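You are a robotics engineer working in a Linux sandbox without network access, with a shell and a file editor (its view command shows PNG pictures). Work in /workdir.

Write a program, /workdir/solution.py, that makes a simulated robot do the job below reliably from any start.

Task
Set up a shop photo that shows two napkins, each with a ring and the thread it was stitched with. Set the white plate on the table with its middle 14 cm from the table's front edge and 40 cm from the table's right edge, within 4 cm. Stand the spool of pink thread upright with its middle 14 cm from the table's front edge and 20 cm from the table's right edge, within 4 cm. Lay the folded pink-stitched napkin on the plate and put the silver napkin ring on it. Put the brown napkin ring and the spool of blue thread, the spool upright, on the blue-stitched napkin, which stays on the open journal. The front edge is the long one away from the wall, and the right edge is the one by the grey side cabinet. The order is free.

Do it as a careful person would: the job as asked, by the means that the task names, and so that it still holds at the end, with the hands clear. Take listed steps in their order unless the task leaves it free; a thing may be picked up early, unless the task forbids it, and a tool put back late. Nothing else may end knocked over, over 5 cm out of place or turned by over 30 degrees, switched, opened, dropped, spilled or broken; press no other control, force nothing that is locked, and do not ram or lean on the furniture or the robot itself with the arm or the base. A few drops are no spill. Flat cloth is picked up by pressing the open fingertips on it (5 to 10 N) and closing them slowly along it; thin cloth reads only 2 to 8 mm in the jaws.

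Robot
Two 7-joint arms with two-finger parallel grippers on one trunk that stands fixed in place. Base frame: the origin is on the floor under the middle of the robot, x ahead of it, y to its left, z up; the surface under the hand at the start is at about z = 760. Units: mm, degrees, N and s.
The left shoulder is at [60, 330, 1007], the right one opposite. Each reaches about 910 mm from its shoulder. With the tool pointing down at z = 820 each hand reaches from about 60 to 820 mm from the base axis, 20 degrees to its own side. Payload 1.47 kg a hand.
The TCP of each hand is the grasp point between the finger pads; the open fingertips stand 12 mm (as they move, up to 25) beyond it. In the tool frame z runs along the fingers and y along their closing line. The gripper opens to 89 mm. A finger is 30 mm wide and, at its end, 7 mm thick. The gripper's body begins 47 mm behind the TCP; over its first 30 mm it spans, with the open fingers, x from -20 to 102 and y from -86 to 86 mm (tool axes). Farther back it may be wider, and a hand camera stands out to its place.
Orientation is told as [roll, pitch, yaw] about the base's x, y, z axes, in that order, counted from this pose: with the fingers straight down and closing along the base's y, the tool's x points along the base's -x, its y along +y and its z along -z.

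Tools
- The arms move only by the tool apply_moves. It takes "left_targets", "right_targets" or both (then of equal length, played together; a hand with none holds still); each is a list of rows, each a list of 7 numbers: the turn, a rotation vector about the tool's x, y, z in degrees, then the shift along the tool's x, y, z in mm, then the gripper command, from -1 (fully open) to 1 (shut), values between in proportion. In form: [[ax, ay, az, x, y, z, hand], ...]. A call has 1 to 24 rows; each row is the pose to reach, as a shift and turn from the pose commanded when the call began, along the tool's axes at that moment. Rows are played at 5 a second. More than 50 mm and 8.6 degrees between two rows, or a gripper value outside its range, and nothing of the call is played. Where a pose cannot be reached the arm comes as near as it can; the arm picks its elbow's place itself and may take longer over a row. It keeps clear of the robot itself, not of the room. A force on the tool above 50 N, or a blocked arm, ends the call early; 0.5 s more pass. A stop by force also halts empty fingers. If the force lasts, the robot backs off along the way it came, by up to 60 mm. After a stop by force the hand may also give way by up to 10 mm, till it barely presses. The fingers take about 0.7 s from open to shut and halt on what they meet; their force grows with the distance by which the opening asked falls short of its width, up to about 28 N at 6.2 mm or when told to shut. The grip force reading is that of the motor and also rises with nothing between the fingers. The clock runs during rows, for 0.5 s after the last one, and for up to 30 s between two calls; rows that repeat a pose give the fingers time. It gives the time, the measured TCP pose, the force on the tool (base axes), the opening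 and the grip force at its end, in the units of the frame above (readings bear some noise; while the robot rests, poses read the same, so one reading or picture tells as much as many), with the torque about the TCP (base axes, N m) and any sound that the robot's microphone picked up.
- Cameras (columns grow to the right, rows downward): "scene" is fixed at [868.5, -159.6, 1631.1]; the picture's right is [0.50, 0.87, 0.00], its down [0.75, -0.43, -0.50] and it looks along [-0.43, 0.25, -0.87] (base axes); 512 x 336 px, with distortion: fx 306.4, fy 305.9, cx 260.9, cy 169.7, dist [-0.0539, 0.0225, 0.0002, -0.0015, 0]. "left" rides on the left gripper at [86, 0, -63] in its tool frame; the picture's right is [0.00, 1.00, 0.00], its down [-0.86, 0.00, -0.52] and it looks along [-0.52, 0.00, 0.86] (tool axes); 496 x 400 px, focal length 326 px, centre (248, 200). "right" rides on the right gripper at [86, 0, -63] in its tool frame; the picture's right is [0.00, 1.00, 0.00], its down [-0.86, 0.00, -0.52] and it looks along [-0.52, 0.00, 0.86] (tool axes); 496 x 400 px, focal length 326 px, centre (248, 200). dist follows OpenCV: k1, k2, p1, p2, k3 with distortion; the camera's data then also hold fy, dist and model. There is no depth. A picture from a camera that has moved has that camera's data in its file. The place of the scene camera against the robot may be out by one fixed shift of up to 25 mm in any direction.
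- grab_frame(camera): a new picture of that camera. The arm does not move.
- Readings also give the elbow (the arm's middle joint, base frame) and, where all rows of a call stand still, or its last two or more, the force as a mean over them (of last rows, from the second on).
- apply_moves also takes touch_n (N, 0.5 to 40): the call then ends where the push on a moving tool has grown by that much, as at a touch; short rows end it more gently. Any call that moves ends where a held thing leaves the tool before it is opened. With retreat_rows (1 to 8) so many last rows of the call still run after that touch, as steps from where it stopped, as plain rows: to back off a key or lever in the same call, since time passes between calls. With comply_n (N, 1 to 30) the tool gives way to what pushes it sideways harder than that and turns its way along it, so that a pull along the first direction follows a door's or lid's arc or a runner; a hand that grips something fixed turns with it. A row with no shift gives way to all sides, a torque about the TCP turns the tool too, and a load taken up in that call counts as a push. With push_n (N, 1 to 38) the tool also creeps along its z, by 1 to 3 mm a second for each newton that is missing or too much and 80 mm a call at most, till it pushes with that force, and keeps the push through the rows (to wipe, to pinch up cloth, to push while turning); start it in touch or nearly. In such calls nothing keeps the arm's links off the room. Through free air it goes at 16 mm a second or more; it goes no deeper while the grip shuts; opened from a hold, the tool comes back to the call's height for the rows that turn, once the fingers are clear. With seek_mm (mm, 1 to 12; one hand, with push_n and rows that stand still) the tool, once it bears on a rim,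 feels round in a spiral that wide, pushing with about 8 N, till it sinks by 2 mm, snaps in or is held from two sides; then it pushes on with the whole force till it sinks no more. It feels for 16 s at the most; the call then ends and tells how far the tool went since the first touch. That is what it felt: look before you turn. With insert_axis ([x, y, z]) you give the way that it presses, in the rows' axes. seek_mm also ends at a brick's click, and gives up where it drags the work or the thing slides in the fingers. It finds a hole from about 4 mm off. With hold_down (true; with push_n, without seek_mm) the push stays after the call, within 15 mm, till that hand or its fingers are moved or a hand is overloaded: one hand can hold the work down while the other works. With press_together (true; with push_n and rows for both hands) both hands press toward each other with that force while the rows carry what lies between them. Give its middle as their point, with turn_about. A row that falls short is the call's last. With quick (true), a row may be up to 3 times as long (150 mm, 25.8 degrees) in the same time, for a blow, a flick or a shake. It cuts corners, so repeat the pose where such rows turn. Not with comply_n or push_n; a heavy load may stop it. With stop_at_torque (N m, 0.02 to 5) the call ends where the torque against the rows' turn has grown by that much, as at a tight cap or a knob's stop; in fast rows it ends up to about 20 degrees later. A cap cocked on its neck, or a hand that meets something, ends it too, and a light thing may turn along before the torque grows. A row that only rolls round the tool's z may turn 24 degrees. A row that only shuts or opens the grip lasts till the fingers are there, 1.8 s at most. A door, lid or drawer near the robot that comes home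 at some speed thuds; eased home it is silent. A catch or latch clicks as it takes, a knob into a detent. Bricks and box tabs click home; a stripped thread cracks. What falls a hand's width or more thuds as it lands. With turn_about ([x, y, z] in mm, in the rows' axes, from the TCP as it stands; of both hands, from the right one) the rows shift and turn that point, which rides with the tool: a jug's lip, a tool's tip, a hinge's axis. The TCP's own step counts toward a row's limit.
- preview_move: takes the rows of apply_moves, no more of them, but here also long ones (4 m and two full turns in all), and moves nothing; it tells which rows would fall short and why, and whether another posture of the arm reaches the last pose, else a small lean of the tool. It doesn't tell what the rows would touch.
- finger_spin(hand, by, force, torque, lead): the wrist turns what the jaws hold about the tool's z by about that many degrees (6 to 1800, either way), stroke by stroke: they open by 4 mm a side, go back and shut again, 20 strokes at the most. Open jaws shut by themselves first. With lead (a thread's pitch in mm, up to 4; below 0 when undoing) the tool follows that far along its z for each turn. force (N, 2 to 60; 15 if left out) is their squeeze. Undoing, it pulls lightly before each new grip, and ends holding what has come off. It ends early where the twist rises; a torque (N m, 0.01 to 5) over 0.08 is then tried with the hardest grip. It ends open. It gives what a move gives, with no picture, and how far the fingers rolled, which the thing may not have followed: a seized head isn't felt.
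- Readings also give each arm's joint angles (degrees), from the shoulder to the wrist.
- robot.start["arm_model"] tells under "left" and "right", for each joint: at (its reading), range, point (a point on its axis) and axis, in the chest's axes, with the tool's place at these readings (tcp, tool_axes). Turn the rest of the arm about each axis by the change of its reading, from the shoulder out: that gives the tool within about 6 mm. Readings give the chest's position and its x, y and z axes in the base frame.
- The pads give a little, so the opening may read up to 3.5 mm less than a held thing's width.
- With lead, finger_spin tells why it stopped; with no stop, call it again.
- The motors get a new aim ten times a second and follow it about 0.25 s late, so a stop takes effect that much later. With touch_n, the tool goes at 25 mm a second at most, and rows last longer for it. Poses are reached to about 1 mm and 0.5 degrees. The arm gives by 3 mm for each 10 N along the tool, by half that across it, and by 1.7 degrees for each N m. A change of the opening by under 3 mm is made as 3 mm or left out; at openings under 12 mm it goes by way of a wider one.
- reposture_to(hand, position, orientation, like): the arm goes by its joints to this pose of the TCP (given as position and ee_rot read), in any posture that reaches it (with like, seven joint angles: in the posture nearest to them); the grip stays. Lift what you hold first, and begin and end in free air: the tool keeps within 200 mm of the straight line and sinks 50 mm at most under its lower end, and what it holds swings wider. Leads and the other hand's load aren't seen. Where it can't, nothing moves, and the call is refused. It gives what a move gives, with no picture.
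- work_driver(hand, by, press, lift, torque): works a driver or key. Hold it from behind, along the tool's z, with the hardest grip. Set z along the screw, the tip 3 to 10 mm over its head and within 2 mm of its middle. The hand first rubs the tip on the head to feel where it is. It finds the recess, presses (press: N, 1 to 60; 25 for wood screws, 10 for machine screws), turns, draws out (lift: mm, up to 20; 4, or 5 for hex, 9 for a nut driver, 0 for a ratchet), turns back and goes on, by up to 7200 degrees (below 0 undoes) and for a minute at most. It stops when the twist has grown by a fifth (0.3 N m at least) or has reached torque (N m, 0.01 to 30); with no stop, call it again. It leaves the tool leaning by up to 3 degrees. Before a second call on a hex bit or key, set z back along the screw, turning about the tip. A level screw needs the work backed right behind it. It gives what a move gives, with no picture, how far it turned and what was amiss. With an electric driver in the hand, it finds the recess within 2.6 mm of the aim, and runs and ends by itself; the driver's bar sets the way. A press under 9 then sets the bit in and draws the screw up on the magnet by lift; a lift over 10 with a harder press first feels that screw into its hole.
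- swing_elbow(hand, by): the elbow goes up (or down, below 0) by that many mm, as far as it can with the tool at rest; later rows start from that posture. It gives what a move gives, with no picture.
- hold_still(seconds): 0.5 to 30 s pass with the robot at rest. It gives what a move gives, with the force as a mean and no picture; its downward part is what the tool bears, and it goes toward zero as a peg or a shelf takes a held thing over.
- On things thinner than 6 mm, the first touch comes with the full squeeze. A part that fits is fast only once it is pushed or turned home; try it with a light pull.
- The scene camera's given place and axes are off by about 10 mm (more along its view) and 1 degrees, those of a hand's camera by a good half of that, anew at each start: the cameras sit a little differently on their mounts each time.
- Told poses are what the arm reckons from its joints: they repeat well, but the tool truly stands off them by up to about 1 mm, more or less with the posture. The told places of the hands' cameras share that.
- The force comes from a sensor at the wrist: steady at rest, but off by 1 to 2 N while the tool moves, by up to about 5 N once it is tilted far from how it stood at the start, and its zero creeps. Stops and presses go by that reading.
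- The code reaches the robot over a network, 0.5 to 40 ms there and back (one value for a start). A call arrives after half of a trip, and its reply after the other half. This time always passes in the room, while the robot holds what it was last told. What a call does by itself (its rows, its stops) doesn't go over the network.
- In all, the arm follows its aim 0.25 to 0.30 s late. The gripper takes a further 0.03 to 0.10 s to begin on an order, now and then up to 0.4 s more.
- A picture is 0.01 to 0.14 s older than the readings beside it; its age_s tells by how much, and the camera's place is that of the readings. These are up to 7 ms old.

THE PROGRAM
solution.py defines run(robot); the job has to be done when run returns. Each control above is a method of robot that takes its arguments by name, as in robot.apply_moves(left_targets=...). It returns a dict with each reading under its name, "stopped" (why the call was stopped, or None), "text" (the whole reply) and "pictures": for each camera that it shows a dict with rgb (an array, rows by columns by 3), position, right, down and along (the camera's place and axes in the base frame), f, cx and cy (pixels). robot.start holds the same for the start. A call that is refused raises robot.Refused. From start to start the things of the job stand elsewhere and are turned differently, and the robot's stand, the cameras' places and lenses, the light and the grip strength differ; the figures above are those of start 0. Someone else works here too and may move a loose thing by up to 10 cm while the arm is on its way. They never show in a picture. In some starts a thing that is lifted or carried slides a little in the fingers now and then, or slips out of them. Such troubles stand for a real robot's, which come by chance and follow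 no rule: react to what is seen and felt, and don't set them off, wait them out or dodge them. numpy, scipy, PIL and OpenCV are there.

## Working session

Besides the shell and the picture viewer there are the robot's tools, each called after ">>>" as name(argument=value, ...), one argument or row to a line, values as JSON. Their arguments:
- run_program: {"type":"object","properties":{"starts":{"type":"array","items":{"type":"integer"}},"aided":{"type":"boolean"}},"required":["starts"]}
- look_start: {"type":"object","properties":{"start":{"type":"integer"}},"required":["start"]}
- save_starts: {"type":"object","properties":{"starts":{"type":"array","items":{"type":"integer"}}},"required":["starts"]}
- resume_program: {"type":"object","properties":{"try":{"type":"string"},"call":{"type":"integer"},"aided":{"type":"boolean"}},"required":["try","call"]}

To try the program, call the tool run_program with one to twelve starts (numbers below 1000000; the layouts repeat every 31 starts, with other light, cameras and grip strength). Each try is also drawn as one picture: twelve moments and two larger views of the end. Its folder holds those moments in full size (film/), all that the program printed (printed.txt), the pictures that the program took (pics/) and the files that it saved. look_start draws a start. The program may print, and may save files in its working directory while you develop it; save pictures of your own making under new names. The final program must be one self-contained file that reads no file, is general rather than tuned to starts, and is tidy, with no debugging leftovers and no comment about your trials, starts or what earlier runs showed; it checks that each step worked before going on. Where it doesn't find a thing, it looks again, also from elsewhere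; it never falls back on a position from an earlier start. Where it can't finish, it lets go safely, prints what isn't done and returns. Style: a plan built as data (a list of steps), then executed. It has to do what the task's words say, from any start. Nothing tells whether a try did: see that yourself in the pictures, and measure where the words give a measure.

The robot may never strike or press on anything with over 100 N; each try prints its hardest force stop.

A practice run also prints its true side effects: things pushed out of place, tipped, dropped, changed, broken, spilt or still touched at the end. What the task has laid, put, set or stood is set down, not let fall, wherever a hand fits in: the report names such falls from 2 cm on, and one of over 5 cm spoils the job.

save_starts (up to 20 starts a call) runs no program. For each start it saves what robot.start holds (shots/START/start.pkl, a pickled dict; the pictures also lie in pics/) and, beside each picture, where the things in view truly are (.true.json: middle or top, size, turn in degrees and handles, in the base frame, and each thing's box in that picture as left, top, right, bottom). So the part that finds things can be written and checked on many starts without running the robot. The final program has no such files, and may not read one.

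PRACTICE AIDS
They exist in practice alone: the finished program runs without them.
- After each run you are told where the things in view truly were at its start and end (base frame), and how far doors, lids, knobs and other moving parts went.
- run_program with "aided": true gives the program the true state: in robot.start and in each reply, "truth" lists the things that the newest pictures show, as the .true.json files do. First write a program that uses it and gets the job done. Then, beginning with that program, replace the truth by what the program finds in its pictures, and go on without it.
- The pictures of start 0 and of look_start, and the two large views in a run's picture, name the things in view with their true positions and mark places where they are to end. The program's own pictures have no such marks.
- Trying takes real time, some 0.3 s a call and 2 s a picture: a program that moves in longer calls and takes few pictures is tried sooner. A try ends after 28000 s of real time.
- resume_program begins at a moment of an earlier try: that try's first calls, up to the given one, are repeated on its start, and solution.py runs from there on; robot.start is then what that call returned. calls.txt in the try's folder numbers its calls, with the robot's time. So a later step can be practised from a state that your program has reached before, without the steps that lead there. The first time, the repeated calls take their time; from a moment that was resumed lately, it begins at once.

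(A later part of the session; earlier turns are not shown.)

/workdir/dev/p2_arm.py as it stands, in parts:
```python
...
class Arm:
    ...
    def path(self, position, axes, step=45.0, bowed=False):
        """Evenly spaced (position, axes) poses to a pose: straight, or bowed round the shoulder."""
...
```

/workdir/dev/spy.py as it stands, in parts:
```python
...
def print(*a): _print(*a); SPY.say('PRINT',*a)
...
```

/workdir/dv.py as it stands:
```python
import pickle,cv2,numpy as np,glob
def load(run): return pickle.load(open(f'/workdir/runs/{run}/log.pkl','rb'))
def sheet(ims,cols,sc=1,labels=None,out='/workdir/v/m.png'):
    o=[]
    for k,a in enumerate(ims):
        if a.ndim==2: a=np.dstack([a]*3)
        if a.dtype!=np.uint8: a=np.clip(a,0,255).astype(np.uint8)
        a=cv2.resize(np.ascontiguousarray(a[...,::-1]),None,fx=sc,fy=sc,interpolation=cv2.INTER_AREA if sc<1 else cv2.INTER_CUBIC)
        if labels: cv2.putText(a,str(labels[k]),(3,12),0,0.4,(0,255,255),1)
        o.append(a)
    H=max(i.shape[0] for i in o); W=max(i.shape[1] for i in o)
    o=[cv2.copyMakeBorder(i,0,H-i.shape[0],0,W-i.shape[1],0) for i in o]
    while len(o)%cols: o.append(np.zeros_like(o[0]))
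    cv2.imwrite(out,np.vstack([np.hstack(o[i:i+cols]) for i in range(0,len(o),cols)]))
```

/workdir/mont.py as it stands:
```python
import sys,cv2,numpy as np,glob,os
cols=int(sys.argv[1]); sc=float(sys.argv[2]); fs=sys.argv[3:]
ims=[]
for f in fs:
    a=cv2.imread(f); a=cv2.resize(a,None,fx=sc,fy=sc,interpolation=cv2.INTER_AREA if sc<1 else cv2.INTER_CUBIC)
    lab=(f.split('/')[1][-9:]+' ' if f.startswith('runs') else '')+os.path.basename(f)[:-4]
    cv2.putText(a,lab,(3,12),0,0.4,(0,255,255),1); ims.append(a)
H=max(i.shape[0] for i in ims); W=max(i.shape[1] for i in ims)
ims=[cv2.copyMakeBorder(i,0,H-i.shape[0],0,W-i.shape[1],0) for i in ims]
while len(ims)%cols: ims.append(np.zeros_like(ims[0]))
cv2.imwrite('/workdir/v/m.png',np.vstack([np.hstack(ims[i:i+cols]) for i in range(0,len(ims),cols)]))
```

>>> run_program(
  starts=[318,320,321,323,324,325,327,328,330],
)

```text
start 318: the program ran to its end; ended at 387 s after 260 calls; force stops 0; side effects: none; picture: runs/042_start318/film.png
truly, at the start (base frame, mm): white plate middle [380.0, 103.0, 768.0], turned 76.0 degrees; table front strip top [395.0, 580.0, 760.0], turned -90.0 degrees; thread spool middle [659.0, -139.0, 783.0], turned 21.0 degrees; thread spool middle [806.0, -124.0, 783.0], turned -25.0 degrees; blue stitched napkin middle [816.0, 93.0, 785.0], its own corners [[900.0, 68.0, 783.0], [898.0, 74.0, 785.0], [894.0, 71.0, 786.0], [895.0, 69.0, 786.0]], 27% lying open; napkin ring middle [483.0, -70.0, 774.0], turned -46.0 degrees; pink stitched napkin middle [395.0, 460.0, 762.0], its own corners [[308.0, 460.0, 761.0], [311.0, 455.0, 762.0], [313.0, 458.0, 763.0], [312.0, 461.0, 763.0]], 27% lying open; napkin ring middle [299.0, -144.0, 774.0], turned -97.0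 degrees; right clip lever middle [614.0, 20.0, 788.0], turned to -1.3 degrees (shut -29.0, open 20.0); binder clip middle [602.0, 11.0, 780.0], turned -52.0 degrees; left clip lever middle [612.0, 398.0, 788.0], turned to -1.4 degrees (shut -29.0, open 20.0); binder clip middle [599.0, 406.0, 780.0], turned -123.0 degrees
truly, at the end (base frame, mm): white plate middle [402.0, 203.0, 768.0], turned 76.0 degrees; table front strip top [395.0, 580.0, 760.0], turned -90.0 degrees; thread spool middle [402.0, 1.0, 781.0], turned 48.0 degrees; thread spool middle [806.0, 57.0, 807.0], turned -1.0 degrees; blue stitched napkin middle [816.0, 93.0, 785.0], its own corners [[900.0, 68.0, 783.0], [898.0, 74.0, 785.0], [894.0, 71.0, 786.0], [895.0, 69.0, 786.0]], 27% lying open; napkin ring middle [821.0, 121.0, 799.0], turned -19.0 degrees; pink stitched napkin middle [405.0, 202.0, 768.0], its own corners [[324.0, 201.0, 773.0], [325.0, 196.0, 773.0], [326.0, 201.0, 774.0], [323.0, 202.0, 775.0]], 26% lying open; napkin ring middle [404.0, 202.0, 782.0], turned -60.0 degrees
truly, parts that move: right clip lever turns from -29 (shut) to 20 (open) degrees: -1.3 at the start, -1.3 to -1.3 on the way, -1.3 at the end; left clip lever turns from -29 (shut) to 20 (open) degrees: -1.4 at the start, -1.4 to -1.4 on the way, -1.4 at the end; napkin box lid turns from 0 (shut) to 150 (open) degrees: -0 at the start, -0 to -0 on the way, -0 at the end; journal cover turns from 180 (shut) to 0 (open) degrees: -0 at the start, -0 to -0 on the way, -0 at the end; basket handle turns from 0 (shut) to 180 (open) degrees: -0 at the start, -0 to -0 on the way, -0 at the end
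Everything is in its place.

start 320: the program ran to its end; ended at 390 s after 259 calls; force stops 0; side effects: none; picture: runs/042_start320/film.png
truly, at the start (base frame, mm): white plate middle [371.0, 105.0, 768.0], turned -83.0 degrees; table front strip top [395.0, 580.0, 760.0], turned -90.0 degrees; thread spool middle [639.0, -134.0, 783.0], turned 59.0 degrees; thread spool middle [772.0, -153.0, 783.0], turned 48.0 degrees; blue stitched napkin middle [816.0, 93.0, 785.0], its own corners [[900.0, 68.0, 783.0], [898.0, 74.0, 785.0], [894.0, 71.0, 786.0], [895.0, 69.0, 786.0]], 27% lying open; napkin ring middle [510.0, -51.0, 774.0], turned -121.0 degrees; pink stitched napkin middle [395.0, 460.0, 762.0], its own corners [[308.0, 460.0, 761.0], [311.0, 455.0, 762.0], [313.0, 458.0, 763.0], [312.0, 461.0, 763.0]], 27% lying open; napkin ring middle [419.0, -71.0, 774.0], turned -63.0 degrees; right clip lever middle [614.0, 20.0, 788.0], turned to -1.3 degrees (shut -29.0, open 20.0); binder clip middle [602.0, 11.0, 780.0], turned -52.0 degrees; basket handle middle [937.0, -166.0, 835.0], turned to -0.0 degrees (shut 0.0, open 180.0); left clip lever middle [612.0, 398.0, 788.0], turned to -1.4 degrees (shut -29.0, open 20.0); binder clip middle [599.0, 406.0, 780.0], turned -123.0 degrees; ink bottle middle [938.0, -123.0, 799.0], turned -90.0 degrees
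truly, at the end (base frame, mm): white plate middle [406.0, 200.0, 768.0], turned -85.0 degrees; table front strip top [395.0, 580.0, 760.0], turned -90.0 degrees; thread spool middle [405.0, 1.0, 781.0], turned 84.0 degrees; thread spool middle [804.0, 59.0, 807.0], turned 76.0 degrees; blue stitched napkin middle [816.0, 93.0, 785.0], its own corners [[900.0, 68.0, 783.0], [898.0, 74.0, 785.0], [894.0, 71.0, 786.0], [895.0, 69.0, 786.0]], 27% lying open; napkin ring middle [821.0, 121.0, 799.0], turned -95.0 degrees; pink stitched napkin middle [401.0, 201.0, 768.0], its own corners [[321.0, 202.0, 777.0], [322.0, 196.0, 777.0], [323.0, 201.0, 777.0], [322.0, 202.0, 779.0]], 26% lying open; napkin ring middle [400.0, 201.0, 782.0], turned -36.0 degrees
truly, parts that move: right clip lever turns from -29 (shut) to 20 (open) degrees: -1.3 at the start, -1.3 to -1.3 on the way, -1.3 at the end; basket handle turns from 0 (shut) to 180 (open) degrees: -0 at the start, -0 to -0 on the way, -0 at the end; left clip lever turns from -29 (shut) to 20 (open) degrees: -1.4 at the start, -1.4 to -1.4 on the way, -1.4 at the end; napkin box lid turns from 0 (shut) to 150 (open) degrees: -0 at the start, -0 to -0 on the way, -0 at the end; journal cover turns from 180 (shut) to 0 (open) degrees: -0 at the start, -0 to -0 on the way, -0 at the end
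Everything is in its place.

start 321: the program ran to its end; ended at 443 s after 302 calls; force stops 0; side effects: none; picture: runs/042_start321/film.png
truly, at the start (base frame, mm): white plate middle [385.0, -22.0, 768.0], turned -171.0 degrees; table front strip top [395.0, 530.0, 760.0], turned -90.0 degrees; thread spool middle [583.0, -210.0, 783.0], turned 73.0 degrees; thread spool middle [684.0, -194.0, 783.0], turned -117.0 degrees; blue stitched napkin middle [816.0, 43.0, 785.0], its own corners [[900.0, 18.0, 783.0], [898.0, 24.0, 785.0], [894.0, 21.0, 786.0], [895.0, 19.0, 786.0]], 27% lying open; napkin ring middle [466.0, -181.0, 774.0], turned 132.0 degrees; pink stitched napkin middle [395.0, 410.0, 762.0], its own corners [[308.0, 410.0, 761.0], [311.0, 405.0, 762.0], [313.0, 408.0, 763.0], [312.0, 411.0, 763.0]], 27% lying open; napkin ring middle [330.0, -176.0, 774.0], turned 15.0 degrees; left clip lever middle [612.0, 348.0, 788.0], turned to -1.4 degrees (shut -29.0, open 20.0); binder clip middle [599.0, 356.0, 780.0], turned -123.0 degrees; right clip lever middle [614.0, -30.0, 788.0], turned to -1.3 degrees (shut -29.0, open 20.0); binder clip middle [602.0, -39.0, 780.0], turned -52.0 degrees; napkin box lid middle [750.0, 293.0, 808.0], turned to -0.0 degrees (shut 0.0, open 150.0); red stitched napkin middle [754.0, 295.0, 786.0], its own corners [[680.0, 339.0, 786.0], [680.0, 336.0, 786.0], [684.0, 337.0, 788.0], [684.0, 340.0, 788.0]], 27% lying open; clear napkin box middle [754.0, 294.0, 795.0], turned -76.0 degrees; art journal middle [769.0, 66.0, 775.0], turned -90.0 degrees
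truly, at the end (base frame, mm): white plate middle [403.0, 153.0, 768.0], turned -172.0 degrees; table front strip top [395.0, 530.0, 760.0], turned -90.0 degrees; thread spool middle [403.0, -46.0, 781.0], turned 100.0 degrees; thread spool middle [807.0, 12.0, 807.0], turned -103.0 degrees; blue stitched napkin middle [816.0, 43.0, 785.0], its own corners [[900.0, 18.0, 783.0], [898.0, 24.0, 785.0], [894.0, 21.0, 786.0], [895.0, 19.0, 786.0]], 27% lying open; napkin ring middle [821.0, 73.0, 799.0], turned 165.0 degrees; pink stitched napkin middle [401.0, 155.0, 768.0], its own corners [[319.0, 154.0, 775.0], [321.0, 150.0, 774.0], [324.0, 154.0, 775.0], [321.0, 155.0, 776.0]], 26% lying open; napkin ring middle [401.0, 154.0, 782.0], turned 21.0 degrees
truly, parts that move: left clip lever turns from -29 (shut) to 20 (open) degrees: -1.4 at the start, -1.4 to -1.4 on the way, -1.4 at the end; right clip lever turns from -29 (shut) to 20 (open) degrees: -1.3 at the start, -1.3 to -1.3 on the way, -1.3 at the end; napkin box lid turns from 0 (shut) to 150 (open) degrees: -0 at the start, -0 to -0 on the way, -0 at the end; journal cover turns from 180 (shut) to 0 (open) degrees: -0 at the start, -0 to -0 on the way, -0 at the end; basket handle turns from 0 (shut) to 180 (open) degrees: -0 at the start, -0 to -0 on the way, -0 at the end
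Setback with the silver ring: the silver ring is not seen where it was
Everything is in its place.

start 323: the program ran to its end; ended at 550 s after 380 calls; force stops 0; side effects: none; picture: runs/042_start323/film.png
truly, at the start (base frame, mm): white plate middle [349.0, 85.0, 768.0], turned 85.0 degrees; thread spool middle [601.0, -155.0, 783.0], turned 127.0 degrees; thread spool middle [731.0, -144.0, 783.0], turned -106.0 degrees; blue stitched napkin middle [766.0, 93.0, 785.0], its own corners [[850.0, 68.0, 783.0], [848.0, 74.0, 785.0], [844.0, 71.0, 786.0], [845.0, 69.0, 786.0]], 27% lying open; napkin ring middle [443.0, -100.0, 774.0], turned -73.0 degrees; pink stitched napkin middle [345.0, 460.0, 762.0], its own corners [[258.0, 460.0, 761.0], [261.0, 455.0, 762.0], [263.0, 458.0, 763.0], [262.0, 461.0, 763.0]], 27% lying open; napkin ring middle [231.0, -140.0, 774.0], turned -90.0 degrees; left clip lever middle [562.0, 398.0, 788.0], turned to -1.4 degrees (shut -29.0, open 20.0); binder clip middle [549.0, 406.0, 780.0], turned -123.0 degrees; right clip lever middle [564.0, 20.0, 788.0], turned to -1.3 degrees (shut -29.0, open 20.0); napkin box lid middle [700.0, 343.0, 808.0], turned to -0.0 degrees (shut 0.0, open 150.0); binder clip middle [552.0, 11.0, 780.0], turned -52.0 degrees; clear napkin box middle [704.0, 344.0, 795.0], turned -76.0 degrees; red stitched napkin middle [704.0, 345.0, 786.0], its own corners [[630.0, 389.0, 786.0], [630.0, 386.0, 786.0], [634.0, 387.0, 788.0], [634.0, 390.0, 788.0]], 27% lying open; journal cover middle [720.0, 325.0, 776.0], turned to -0.0 degrees (shut 180.0, open 0.0); art journal middle [719.0, 116.0, 775.0], turned -90.0 degrees
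truly, at the end (base frame, mm): white plate middle [354.0, 201.0, 768.0], turned 90.0 degrees; table front strip top [345.0, 580.0, 760.0], turned -90.0 degrees; thread spool middle [354.0, 1.0, 781.0], turned 158.0 degrees; thread spool middle [755.0, 59.0, 807.0], turned -92.0 degrees; blue stitched napkin middle [766.0, 93.0, 785.0], its own corners [[850.0, 68.0, 783.0], [848.0, 74.0, 785.0], [844.0, 71.0, 786.0], [845.0, 69.0, 786.0]], 27% lying open; napkin ring middle [770.0, 121.0, 799.0], turned -38.0 degrees; pink stitched napkin middle [353.0, 203.0, 768.0], its own corners [[271.0, 204.0, 774.0], [273.0, 200.0, 774.0], [275.0, 204.0, 774.0], [271.0, 206.0, 776.0]], 26% lying open; napkin ring middle [351.0, 204.0, 782.0], turned -42.0 degrees; left clip lever middle [562.0, 398.0, 788.0], turned to -1.4 degrees (shut -29.0, open 20.0); binder clip middle [549.0, 406.0, 780.0], turned -123.0 degrees
truly, parts that move: left clip lever turns from -29 (shut) to 20 (open) degrees: -1.4 at the start, -1.4 to -1.4 on the way, -1.4 at the end; right clip lever turns from -29 (shut) to 20 (open) degrees: -1.3 at the start, -1.3 to -1.3 on the way, -1.3 at the end; napkin box lid turns from 0 (shut) to 150 (open) degrees: -0 at the start, -0 to -0 on the way, -0 at the end; journal cover turns from 180 (shut) to 0 (open) degrees: -0 at the start, -0 to -0 on the way, -0 at the end; basket handle turns from 0 (shut) to 180 (open) degrees: -0 at the start, -0 to -0 on the way, -0 at the end
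Everything is in its place.

start 324: the program ran to its end; ended at 436 s after 294 calls; force stops 0; side effects: none; picture: runs/042_start324/film.png
truly, at the start (base frame, mm): white plate middle [318.0, 33.0, 768.0], turned 2.0 degrees; table front strip top [345.0, 580.0, 760.0], turned -90.0 degrees; thread spool middle [546.0, -158.0, 783.0], turned -91.0 degrees; thread spool middle [762.0, -137.0, 783.0], turned -139.0 degrees; blue stitched napkin middle [766.0, 93.0, 785.0], its own corners [[850.0, 68.0, 783.0], [848.0, 74.0, 785.0], [844.0, 71.0, 786.0], [845.0, 69.0, 786.0]], 27% lying open; napkin ring middle [392.0, -130.0, 774.0], turned 156.0 degrees; pink stitched napkin middle [345.0, 460.0, 762.0], its own corners [[258.0, 460.0, 761.0], [261.0, 455.0, 762.0], [263.0, 458.0, 763.0], [262.0, 461.0, 763.0]], 27% lying open; napkin ring middle [307.0, -144.0, 774.0], turned -138.0 degrees; left clip lever middle [562.0, 398.0, 788.0], turned to -1.4 degrees (shut -29.0, open 20.0); right clip lever middle [564.0, 20.0, 788.0], turned to -1.3 degrees (shut -29.0, open 20.0); binder clip middle [549.0, 406.0, 780.0], turned -123.0 degrees; binder clip middle [552.0, 11.0, 780.0], turned -52.0 degrees; napkin box lid middle [700.0, 343.0, 808.0], turned to -0.0 degrees (shut 0.0, open 150.0); clear napkin box middle [704.0, 344.0, 795.0], turned -76.0 degrees; red stitched napkin middle [704.0, 345.0, 786.0], its own corners [[630.0, 389.0, 786.0], [630.0, 386.0, 786.0], [634.0, 387.0, 788.0], [634.0, 390.0, 788.0]], 27% lying open; art journal middle [719.0, 116.0, 775.0], turned -90.0 degrees
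truly, at the end (base frame, mm): white plate middle [354.0, 202.0, 768.0], turned 2.0 degrees; table front strip top [345.0, 580.0, 760.0], turned -90.0 degrees; thread spool middle [354.0, 2.0, 781.0], turned -62.0 degrees; thread spool middle [758.0, 57.0, 807.0], turned -110.0 degrees; blue stitched napkin middle [766.0, 93.0, 785.0], its own corners [[850.0, 68.0, 783.0], [848.0, 74.0, 785.0], [844.0, 71.0, 786.0], [845.0, 69.0, 786.0]], 27% lying open; napkin ring middle [770.0, 120.0, 799.0], turned -171.0 degrees; pink stitched napkin middle [351.0, 205.0, 768.0], its own corners [[271.0, 204.0, 775.0], [272.0, 200.0, 775.0], [275.0, 203.0, 775.0], [273.0, 205.0, 782.0]], 26% lying open; napkin ring middle [350.0, 204.0, 782.0], turned -118.0 degrees; left clip lever middle [562.0, 398.0, 788.0], turned to -1.4 degrees (shut -29.0, open 20.0); binder clip middle [549.0, 406.0, 780.0], turned -123.0 degrees
truly, parts that move: left clip lever turns from -29 (shut) to 20 (open) degrees: -1.4 at the start, -1.4 to -1.4 on the way, -1.4 at the end; right clip lever turns from -29 (shut) to 20 (open) degrees: -1.3 at the start, -1.3 to -1.3 on the way, -1.3 at the end; napkin box lid turns from 0 (shut) to 150 (open) degrees: -0 at the start, -0 to -0 on the way, -0 at the end; journal cover turns from 180 (shut) to 0 (open) degrees: -0 at the start, -0 to -0 on the way, -0 at the end; basket handle turns from 0 (shut) to 180 (open) degrees: -0 at the start, -0 to -0 on the way, -0 at the end
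Setback with the brown ring: the brown ring is not seen where it was
Everything is in its place.

start 325: the program ran to its end; ended at 384 s after 261 calls; force stops 0; side effects: none; picture: runs/042_start325/film.png
truly, at the start (base frame, mm): white plate middle [442.0, 91.0, 768.0], turned 28.0 degrees; thread spool middle [610.0, -136.0, 783.0], turned -18.0 degrees; thread spool middle [701.0, -144.0, 783.0], turned 151.0 degrees; blue stitched napkin middle [866.0, 93.0, 785.0], its own corners [[950.0, 68.0, 783.0], [948.0, 74.0, 785.0], [944.0, 71.0, 786.0], [945.0, 69.0, 786.0]], 27% lying open; napkin ring middle [551.0, -111.0, 774.0], turned -108.0 degrees; pink stitched napkin middle [445.0, 460.0, 762.0], its own corners [[358.0, 460.0, 761.0], [361.0, 455.0, 762.0], [363.0, 458.0, 763.0], [362.0, 461.0, 763.0]], 27% lying open; napkin ring middle [426.0, -147.0, 774.0], turned 86.0 degrees; right clip lever middle [664.0, 20.0, 788.0], turned to -1.3 degrees (shut -29.0, open 20.0); binder clip middle [652.0, 11.0, 780.0], turned -52.0 degrees; left clip lever middle [662.0, 398.0, 788.0], turned to -1.4 degrees (shut -29.0, open 20.0); binder clip middle [649.0, 406.0, 780.0], turned -123.0 degrees
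truly, at the end (base frame, mm): white plate middle [452.0, 201.0, 768.0], turned 29.0 degrees; thread spool middle [454.0, 2.0, 781.0], turned 3.0 degrees; thread spool middle [855.0, 60.0, 807.0], turned 170.0 degrees; blue stitched napkin middle [866.0, 93.0, 785.0], its own corners [[950.0, 68.0, 783.0], [948.0, 74.0, 785.0], [944.0, 71.0, 786.0], [945.0, 69.0, 786.0]], 27% lying open; napkin ring middle [872.0, 121.0, 799.0], turned -87.0 degrees; pink stitched napkin middle [452.0, 201.0, 768.0], its own corners [[369.0, 202.0, 774.0], [371.0, 197.0, 774.0], [373.0, 201.0, 774.0], [371.0, 203.0, 776.0]], 26% lying open; napkin ring middle [451.0, 201.0, 782.0], turned 118.0 degrees
truly, parts that move: right clip lever turns from -29 (shut) to 20 (open) degrees: -1.3 at the start, -1.3 to -1.3 on the way, -1.3 at the end; left clip lever turns from -29 (shut) to 20 (open) degrees: -1.4 at the start, -1.4 to -1.4 on the way, -1.4 at the end; napkin box lid turns from 0 (shut) to 150 (open) degrees: -0 at the start, -0 to -0 on the way, -0 at the end; journal cover turns from 180 (shut) to 0 (open) degrees: -0 at the start, -0 to -0 on the way, -0 at the end; basket handle turns from 0 (shut) to 180 (open) degrees: -0 at the start, -0 to -0 on the way, -0 at the end
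Everything is in its place.

start 327: the program ran to its end; ended at 520 s after 355 calls; force stops 0; side effects: none; picture: runs/042_start327/film.png
truly, at the start (base frame, mm): white plate middle [406.0, 33.0, 768.0], turned 158.0 degrees; thread spool middle [672.0, -186.0, 783.0], turned -51.0 degrees; thread spool middle [818.0, -175.0, 783.0], turned 58.0 degrees; blue stitched napkin middle [816.0, 43.0, 785.0], its own corners [[900.0, 18.0, 783.0], [898.0, 24.0, 785.0], [894.0, 21.0, 786.0], [895.0, 19.0, 786.0]], 27% lying open; napkin ring middle [393.0, -170.0, 774.0], turned 147.0 degrees; pink stitched napkin middle [395.0, 410.0, 762.0], its own corners [[308.0, 410.0, 761.0], [311.0, 405.0, 762.0], [313.0, 408.0, 763.0], [312.0, 411.0, 763.0]], 27% lying open; napkin ring middle [287.0, -185.0, 774.0], turned 71.0 degrees; left clip lever middle [612.0, 348.0, 788.0], turned to -1.4 degrees (shut -29.0, open 20.0); right clip lever middle [614.0, -30.0, 788.0], turned to -1.3 degrees (shut -29.0, open 20.0); binder clip middle [599.0, 356.0, 780.0], turned -123.0 degrees; binder clip middle [602.0, -39.0, 780.0], turned -52.0 degrees; napkin box lid middle [750.0, 293.0, 808.0], turned to -0.0 degrees (shut 0.0, open 150.0); red stitched napkin middle [754.0, 295.0, 786.0], its own corners [[680.0, 339.0, 786.0], [680.0, 336.0, 786.0], [684.0, 337.0, 788.0], [684.0, 340.0, 788.0]], 27% lying open; clear napkin box middle [754.0, 294.0, 795.0], turned -76.0 degrees; art journal middle [769.0, 66.0, 775.0], turned -90.0 degrees; journal cover middle [770.0, 275.0, 776.0], turned to -0.0 degrees (shut 180.0, open 0.0)
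truly, at the end (base frame, mm): white plate middle [401.0, 155.0, 768.0], turned 159.0 degrees; thread spool middle [402.0, -47.0, 781.0], turned -27.0 degrees; thread spool middle [805.0, 10.0, 807.0], turned 63.0 degrees; blue stitched napkin middle [816.0, 43.0, 785.0], its own corners [[900.0, 18.0, 783.0], [898.0, 24.0, 785.0], [894.0, 21.0, 786.0], [895.0, 19.0, 786.0]], 27% lying open; napkin ring middle [822.0, 71.0, 799.0], turned 165.0 degrees; pink stitched napkin middle [397.0, 155.0, 768.0], its own corners [[316.0, 155.0, 776.0], [316.0, 150.0, 776.0], [319.0, 155.0, 776.0], [317.0, 157.0, 778.0]], 26% lying open; napkin ring middle [397.0, 154.0, 782.0], turned 108.0 degrees
truly, parts that move: left clip lever turns from -29 (shut) to 20 (open) degrees: -1.4 at the start, -1.4 to -1.4 on the way, -1.4 at the end; right clip lever turns from -29 (shut) to 20 (open) degrees: -1.3 at the start, -1.3 to -1.3 on the way, -1.3 at the end; napkin box lid turns from 0 (shut) to 150 (open) degrees: -0 at the start, -0 to -0 on the way, -0 at the end; journal cover turns from 180 (shut) to 0 (open) degrees: -0 at the start, -0 to -0 on the way, -0 at the end; basket handle turns from 0 (shut) to 180 (open) degrees: -0 at the start, -0 to -0 on the way, -0 at the end
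Setback with the pink spool: the pink spool is not seen where it was
Everything is in its place.

start 328: the program ran to its end; ended at 418 s after 290 calls; force stops 0; side effects: none; picture: runs/042_start328/film.png
truly, at the start (base frame, mm): white plate middle [445.0, 118.0, 768.0], turned -90.0 degrees; thread spool middle [664.0, -157.0, 783.0], turned -5.0 degrees; thread spool middle [872.0, -169.0, 783.0], turned -136.0 degrees; blue stitched napkin middle [866.0, 93.0, 785.0], its own corners [[950.0, 68.0, 783.0], [948.0, 74.0, 785.0], [944.0, 71.0, 786.0], [945.0, 69.0, 786.0]], 27% lying open; napkin ring middle [533.0, -62.0, 774.0], turned -102.0 degrees; pink stitched napkin middle [445.0, 460.0, 762.0], its own corners [[358.0, 460.0, 761.0], [361.0, 455.0, 762.0], [363.0, 458.0, 763.0], [362.0, 461.0, 763.0]], 27% lying open; napkin ring middle [415.0, -130.0, 774.0], turned 112.0 degrees; left clip lever middle [662.0, 398.0, 788.0], turned to -1.4 degrees (shut -29.0, open 20.0); binder clip middle [649.0, 406.0, 780.0], turned -123.0 degrees; right clip lever middle [664.0, 20.0, 788.0], turned to -1.3 degrees (shut -29.0, open 20.0); binder clip middle [652.0, 11.0, 780.0], turned -52.0 degrees; napkin box lid middle [800.0, 343.0, 808.0], turned to -0.0 degrees (shut 0.0, open 150.0); red stitched napkin middle [804.0, 345.0, 786.0], its own corners [[730.0, 389.0, 786.0], [730.0, 386.0, 786.0], [734.0, 387.0, 788.0], [734.0, 390.0, 788.0]], 27% lying open; clear napkin box middle [804.0, 344.0, 795.0], turned -76.0 degrees; journal cover middle [820.0, 325.0, 776.0], turned to -0.0 degrees (shut 180.0, open 0.0); frosted plastic board middle [819.0, 359.0, 767.0], turned -90.0 degrees
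truly, at the end (base frame, mm): white plate middle [455.0, 203.0, 768.0], turned -90.0 degrees; thread spool middle [454.0, 4.0, 781.0], turned 19.0 degrees; thread spool middle [856.0, 58.0, 807.0], turned -123.0 degrees; blue stitched napkin middle [866.0, 93.0, 785.0], its own corners [[950.0, 68.0, 783.0], [948.0, 74.0, 785.0], [944.0, 71.0, 786.0], [945.0, 69.0, 786.0]], 27% lying open; napkin ring middle [873.0, 120.0, 799.0], turned -77.0 degrees; pink stitched napkin middle [453.0, 202.0, 768.0], its own corners [[372.0, 201.0, 774.0], [373.0, 196.0, 775.0], [375.0, 202.0, 775.0], [372.0, 204.0, 777.0]], 26% lying open; napkin ring middle [453.0, 201.0, 782.0], turned 125.0 degrees
truly, parts that move: left clip lever turns from -29 (shut) to 20 (open) degrees: -1.4 at the start, -1.4 to -1.4 on the way, -1.4 at the end; right clip lever turns from -29 (shut) to 20 (open) degrees: -1.3 at the start, -1.3 to -1.3 on the way, -1.3 at the end; napkin box lid turns from 0 (shut) to 150 (open) degrees: -0 at the start, -0 to -0 on the way, -0 at the end; journal cover turns from 180 (shut) to 0 (open) degrees: -0 at the start, -0 to -0 on the way, -0 at the end; basket handle turns from 0 (shut) to 180 (open) degrees: -0 at the start, -0 to -0 on the way, -0 at the end
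Setback with the silver ring: the fingers missed the silver ring
Everything is in its place.

start 330: the program ran to its end; ended at 424 s after 286 calls; force stops 0; side effects: none; picture: runs/042_start330/film.png
truly, at the start (base frame, mm): white plate middle [355.0, 66.0, 768.0], turned 81.0 degrees; table front strip top [345.0, 580.0, 760.0], turned -90.0 degrees; thread spool middle [591.0, -142.0, 783.0], turned -128.0 degrees; thread spool middle [664.0, -145.0, 783.0], turned -158.0 degrees; blue stitched napkin middle [766.0, 93.0, 785.0], its own corners [[850.0, 68.0, 783.0], [848.0, 74.0, 785.0], [844.0, 71.0, 786.0], [845.0, 69.0, 786.0]], 27% lying open; napkin ring middle [449.0, -83.0, 774.0], turned 88.0 degrees; pink stitched napkin middle [345.0, 460.0, 762.0], its own corners [[258.0, 460.0, 761.0], [261.0, 455.0, 762.0], [263.0, 458.0, 763.0], [262.0, 461.0, 763.0]], 27% lying open; napkin ring middle [375.0, -92.0, 774.0], turned 167.0 degrees; right clip lever middle [564.0, 20.0, 788.0], turned to -1.3 degrees (shut -29.0, open 20.0); left clip lever middle [562.0, 398.0, 788.0], turned to -1.4 degrees (shut -29.0, open 20.0); binder clip middle [552.0, 11.0, 780.0], turned -52.0 degrees; binder clip middle [549.0, 406.0, 780.0], turned -123.0 degrees; napkin box lid middle [700.0, 343.0, 808.0], turned to -0.0 degrees (shut 0.0, open 150.0); clear napkin box middle [704.0, 344.0, 795.0], turned -76.0 degrees; red stitched napkin middle [704.0, 345.0, 786.0], its own corners [[630.0, 389.0, 786.0], [630.0, 386.0, 786.0], [634.0, 387.0, 788.0], [634.0, 390.0, 788.0]], 27% lying open; art journal middle [719.0, 116.0, 775.0], turned -90.0 degrees
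truly, at the end (base frame, mm): white plate middle [353.0, 203.0, 768.0], turned 81.0 degrees; table front strip top [345.0, 580.0, 760.0], turned -90.0 degrees; thread spool middle [353.0, 2.0, 781.0], turned -99.0 degrees; thread spool middle [756.0, 57.0, 807.0], turned -140.0 degrees; blue stitched napkin middle [766.0, 93.0, 785.0], its own corners [[850.0, 68.0, 783.0], [848.0, 74.0, 785.0], [844.0, 71.0, 786.0], [845.0, 69.0, 786.0]], 27% lying open; napkin ring middle [771.0, 121.0, 799.0], turned 119.0 degrees; pink stitched napkin middle [351.0, 203.0, 768.0], its own corners [[270.0, 203.0, 774.0], [271.0, 198.0, 775.0], [272.0, 203.0, 775.0], [270.0, 204.0, 777.0]], 26% lying open; napkin ring middle [351.0, 202.0, 782.0], turned -170.0 degrees; left clip lever middle [562.0, 398.0, 788.0], turned to -1.4 degrees (shut -29.0, open 20.0); binder clip middle [549.0, 406.0, 780.0], turned -123.0 degrees
truly, parts that move: right clip lever turns from -29 (shut) to 20 (open) degrees: -1.3 at the start, -1.3 to -1.3 on the way, -1.3 at the end; left clip lever turns from -29 (shut) to 20 (open) degrees: -1.4 at the start, -1.4 to -1.4 on the way, -1.4 at the end; napkin box lid turns from 0 (shut) to 150 (open) degrees: -0 at the start, -0 to -0 on the way, -0 at the end; journal cover turns from 180 (shut) to 0 (open) degrees: -0 at the start, -0 to -0 on the way, -0 at the end; basket handle turns from 0 (shut) to 180 (open) degrees: -0 at the start, -0 to -0 on the way, -0 at the end
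Everything is in its place.
```

```bash
cd /workdir && P=runs/041_start329/pics; python3 mont.py 4 0.75 $P/231_left.png $P/244_left.png $P/247_left.png $P/268_left.png $P/272_left.png $P/296_left.png $P/299_left.png $P/302_left.png && cp v/m.png v/m329.png && python3 mont.py 3 0.85 runs/042_start*/film/11_*
```

```text
(no output)
```

View /workdir/v/m329.png

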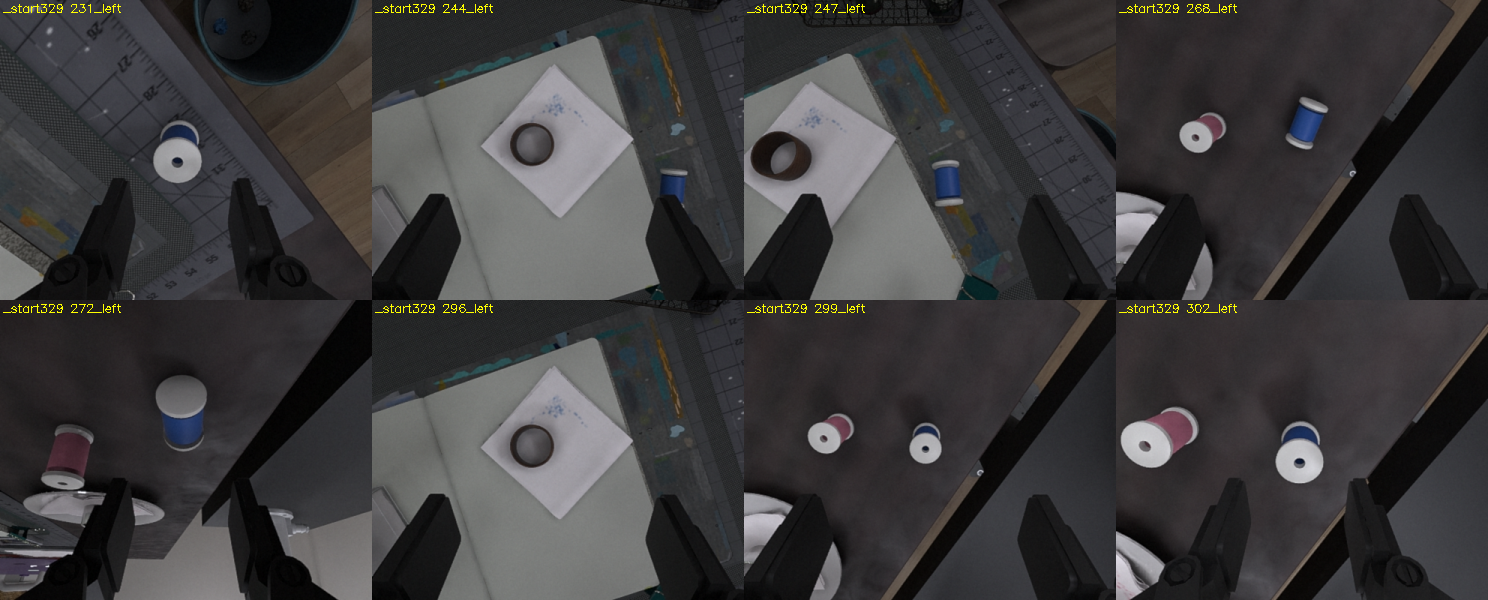

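View /workdir/v/m.png

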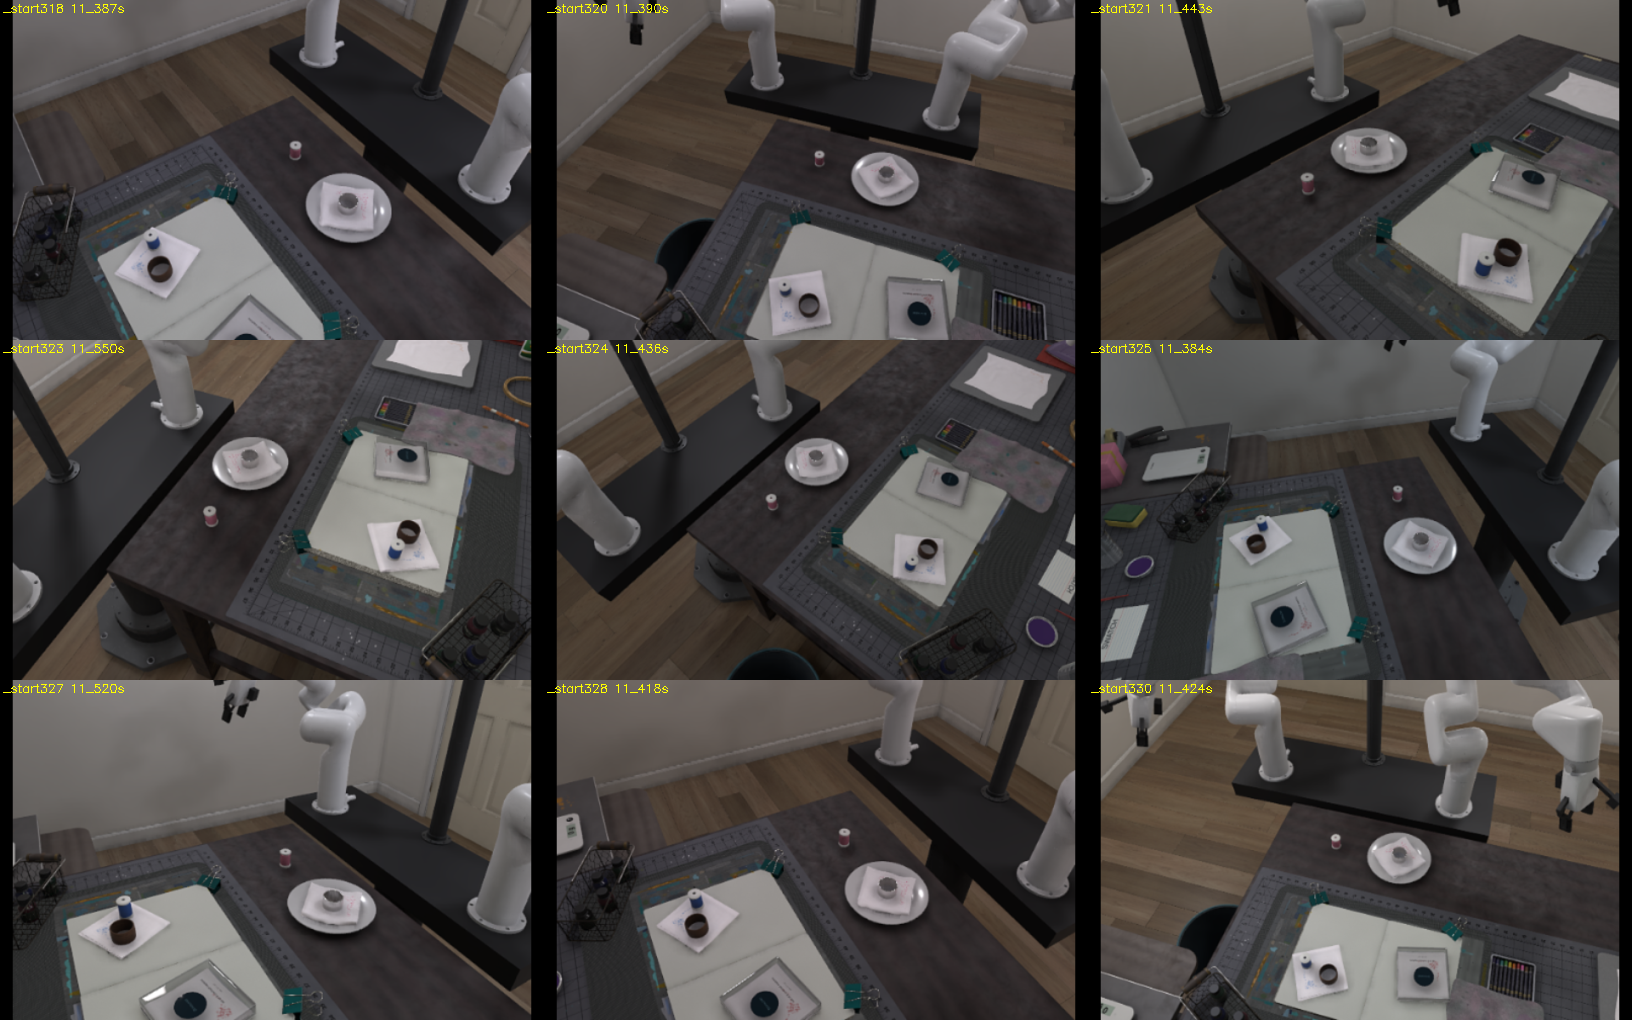

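View /workdir/runs/042_start323/film.png

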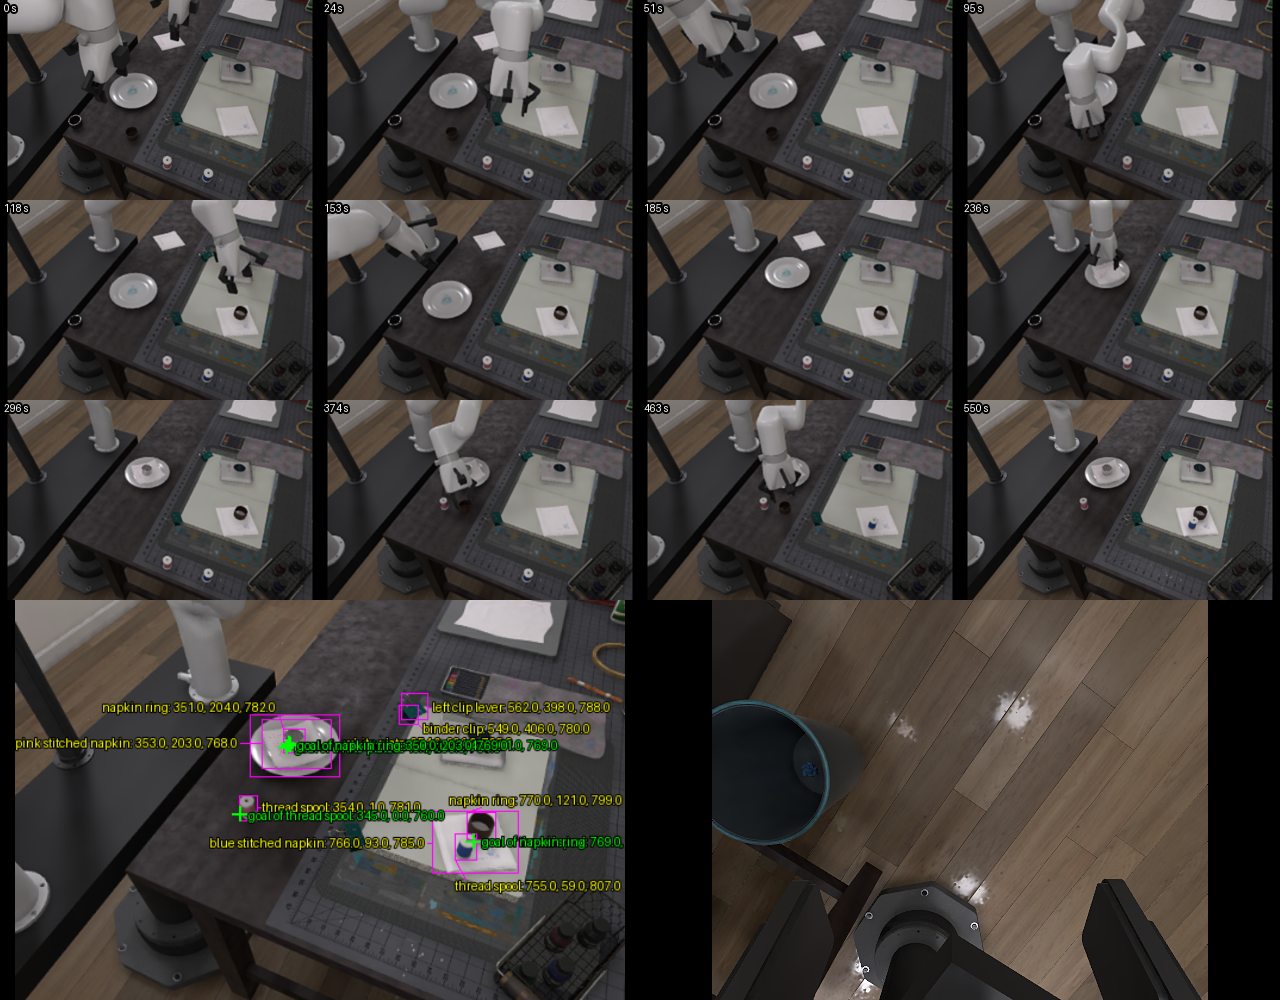

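View /workdir/runs/042_start328/film.png

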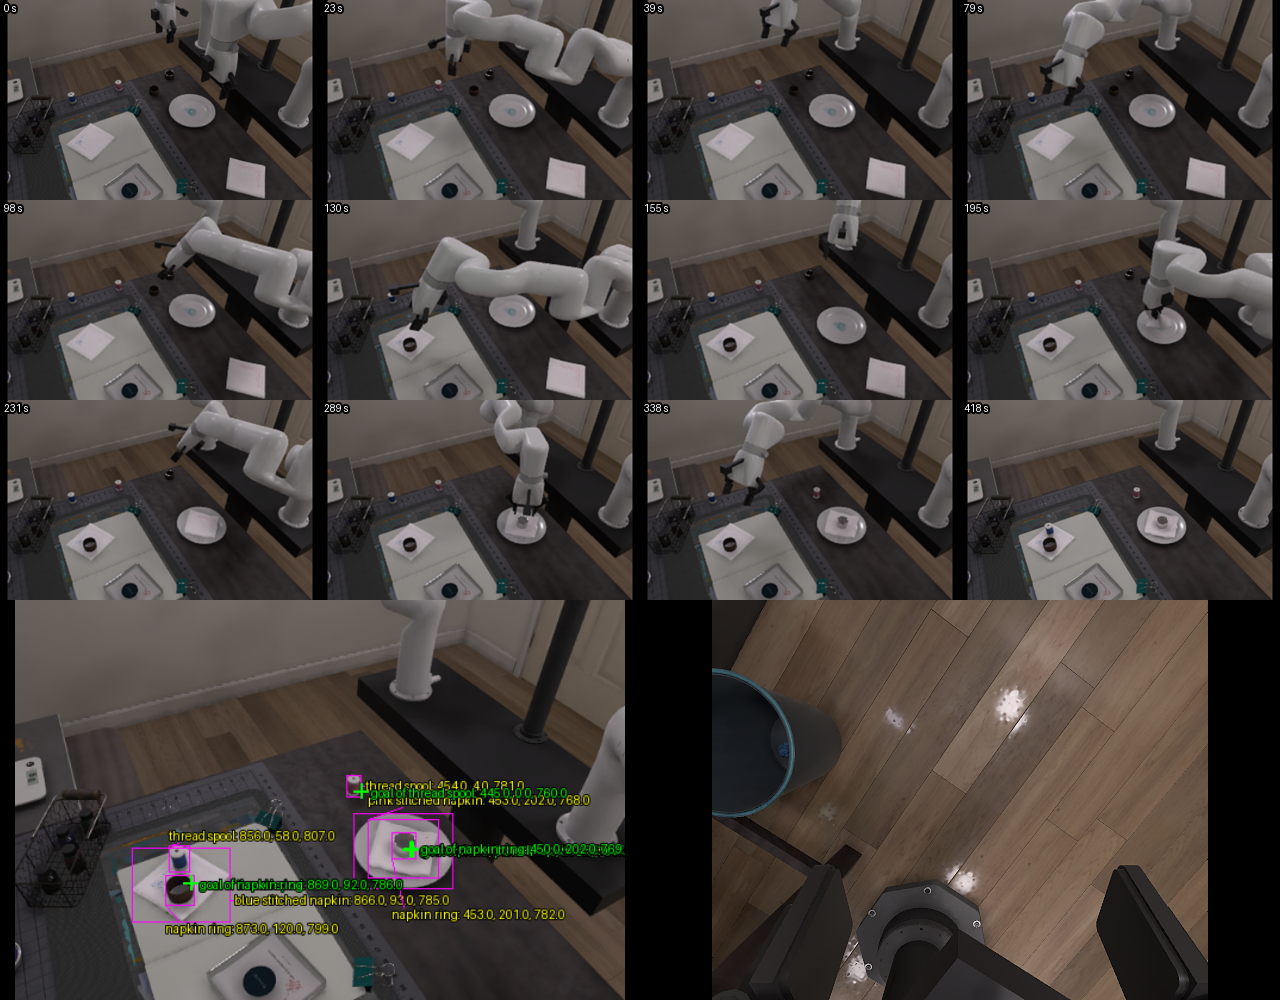

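```bash
cd /workdir && cat > pt.py <<'EOF'
import sys,glob,os
d=sys.argv[1]; t0,t1=float(sys.argv[2]),float(sys.argv[3])
ts=[(int(l.split()[0]),float(l.split()[1])) for l in open(d+'/calls.txt') if 'grab_frame' in l]
ps=[p for p in sorted(glob.glob(d+'/pics/*.png')) if not os.path.basename(p).startswith('000')]
sel=[(p,t) for p,t in zip(ps,ts) if t0<=t[1]<=t1]
print(' '.join(p for p,t in sel)); print([(os.path.basename(p)[:3],)+t for p,t in sel],file=sys.stderr)
EOF
python3 mont.py 5 0.6 $(python3 pt.py runs/042_start323 325 400) && cp v/m.png v/m323.png; python3 mont.py 5 0.6 $(python3 pt.py runs/042_start328 228 285) $(python3 pt.py runs/042_start327 280 400); cat show.py | head -40; cat fe.py | head -40
```

```text
import sys
from dv import *
a=[x.split(':') for x in sys.argv[3:]]
sheet([load(r)[int(i)]['pic']['rgb'] for r,i in a],int(sys.argv[1]),float(sys.argv[2]),[':'.join(x) for x in a])
"""evaluate all finders on logged pictures: python fe.py pattern [ids]"""
from ev import *
import ev
from multiprocessing import Pool
cv2.setNumThreads(1)
TH=dict(brown=Ring('b',False),silver=Ring('s',True),pink=Spool('p',PINK),blue=Spool('b',BLUE),plate=Plate('p'),pnap=Napkin('p',PINK+12,25,3),bnap=Napkin('b',BLUE,13,23))
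ids=sys.argv[2].split(',') if len(sys.argv)>2 else list(TH)
N=int(sys.argv[3]) if len(sys.argv)>3 else 8
def held(tag,k):
    t=tag.split()
    if t[0] in ('lift','over'): return t[1]==k or k not in ('bnap','pnap','plate')
    if t[0].startswith('follow'): return k not in ('bnap','pnap','plate') or (k=='pnap' and 'lay' in tag)
    return False
def job(r):
    out=[]
    for r,i,e,v in each(r,cond=lambda e:e['tag'].split()[0] not in ('down','shut','set','push')):
        for k in ids:
            if held(e['tag'],k): continue
            ev.DBG=None; t=time.time(); s=TH[k].find(v); q=e['known'].get(k); c=np.array(q['centre']) if q else np.zeros(3)
            top=c.copy(); top[2]=q['foot_top_z'][1] if q and 'foot_top_z' in q else c[2]
            vis=v.sample(circle(top,TH[k].width/2))[1].mean()
            out.append((k,r,i,e['tag'],vis,norm((top-v.position)[:2])/(v.position[2]-top[2]),None if s is None else norm(s.xy-c[:2]),s,ev.DBG,time.time()-t,None if s is None or not q or 'foot_top_z' not in q else s.foot[2]-q['foot_top_z'][0],v.position[2]-top[2]))
    return out
with Pool(2) as p: R=sum(p.map(job,runs(sys.argv[1])),[])
for k in ids:
    X=[x for x in R if x[0]==k]
    full=[x for x in X if x[4]>.95 and x[5]<.9]
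    print('==',k,'full',len(full),'missed',sum(x[6] is None for x in full),'wrong',sum((x[6] or 0)>25 for x in X),'err',np.round(pc([x[6] for x in full if x[6] is not None]),1),'t %.2f'%np.mean([x[9] for x in X]))
    z=[x[10] for x in full if x[10] is not None and x[11]<240]
    if z: print('   level err near',pc(z))
    for x in sorted([x for x in full if x[6] is None],key=lambda x:x[5])[:N]: print('   miss',*x[1:4],'obl %.2f h %.0f'%(x[5],x[11]),np.array(x[8]) if x[8] else '')
    for x in sorted([x for x in X if x[6] is not None and x[6]>12],key=lambda x:-x[6])[:N]: print('   off',*x[1:4],'vis %.2f obl %.2f err %.0f'%x[4:7],x[7].foot.round(),np.array(x[8]) if x[8] else '')
    if 'nap' in k:
        H=[(x[1],x[2],round(x[7].heading%360)) for x in full if x[7] and x[6]<25]; m=np.median([h[2] for h in H]); B=[h for h in H if abs(wrap(h[2]-m))>35]; print('   heading',m,len(B),B[:N])[('238', 206, 331.3), ('242', 209, 335.1), ('245', 212, 338.8), ('248', 215, 341.9), ('254', 220, 353.2), ('255', 221, 354.1), ('277', 242, 388.9), ('278', 243, 389.4)]
[('171', 144, 229.8), ('176', 148, 233.7), ('177', 149, 234.1), ('189', 160, 251.4), ('192', 163, 255.1), ('196', 166, 257.5), ('202', 172, 268.6), ('203', 173, 269.0), ('211', 180, 282.5)]
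[('203', 172, 282.1), ('209', 178, 293.8), ('210', 179, 294.1), ('237', 203, 332.2), ('240', 206, 336.1), ('243', 209, 339.9), ('249', 214, 351.3), ('250', 215, 351.8), ('257', 222, 366.0), ('273', 237, 382.5), ('276', 240, 384.9), ('280', 244, 388.9), ('281', 245, 389.9)]
```

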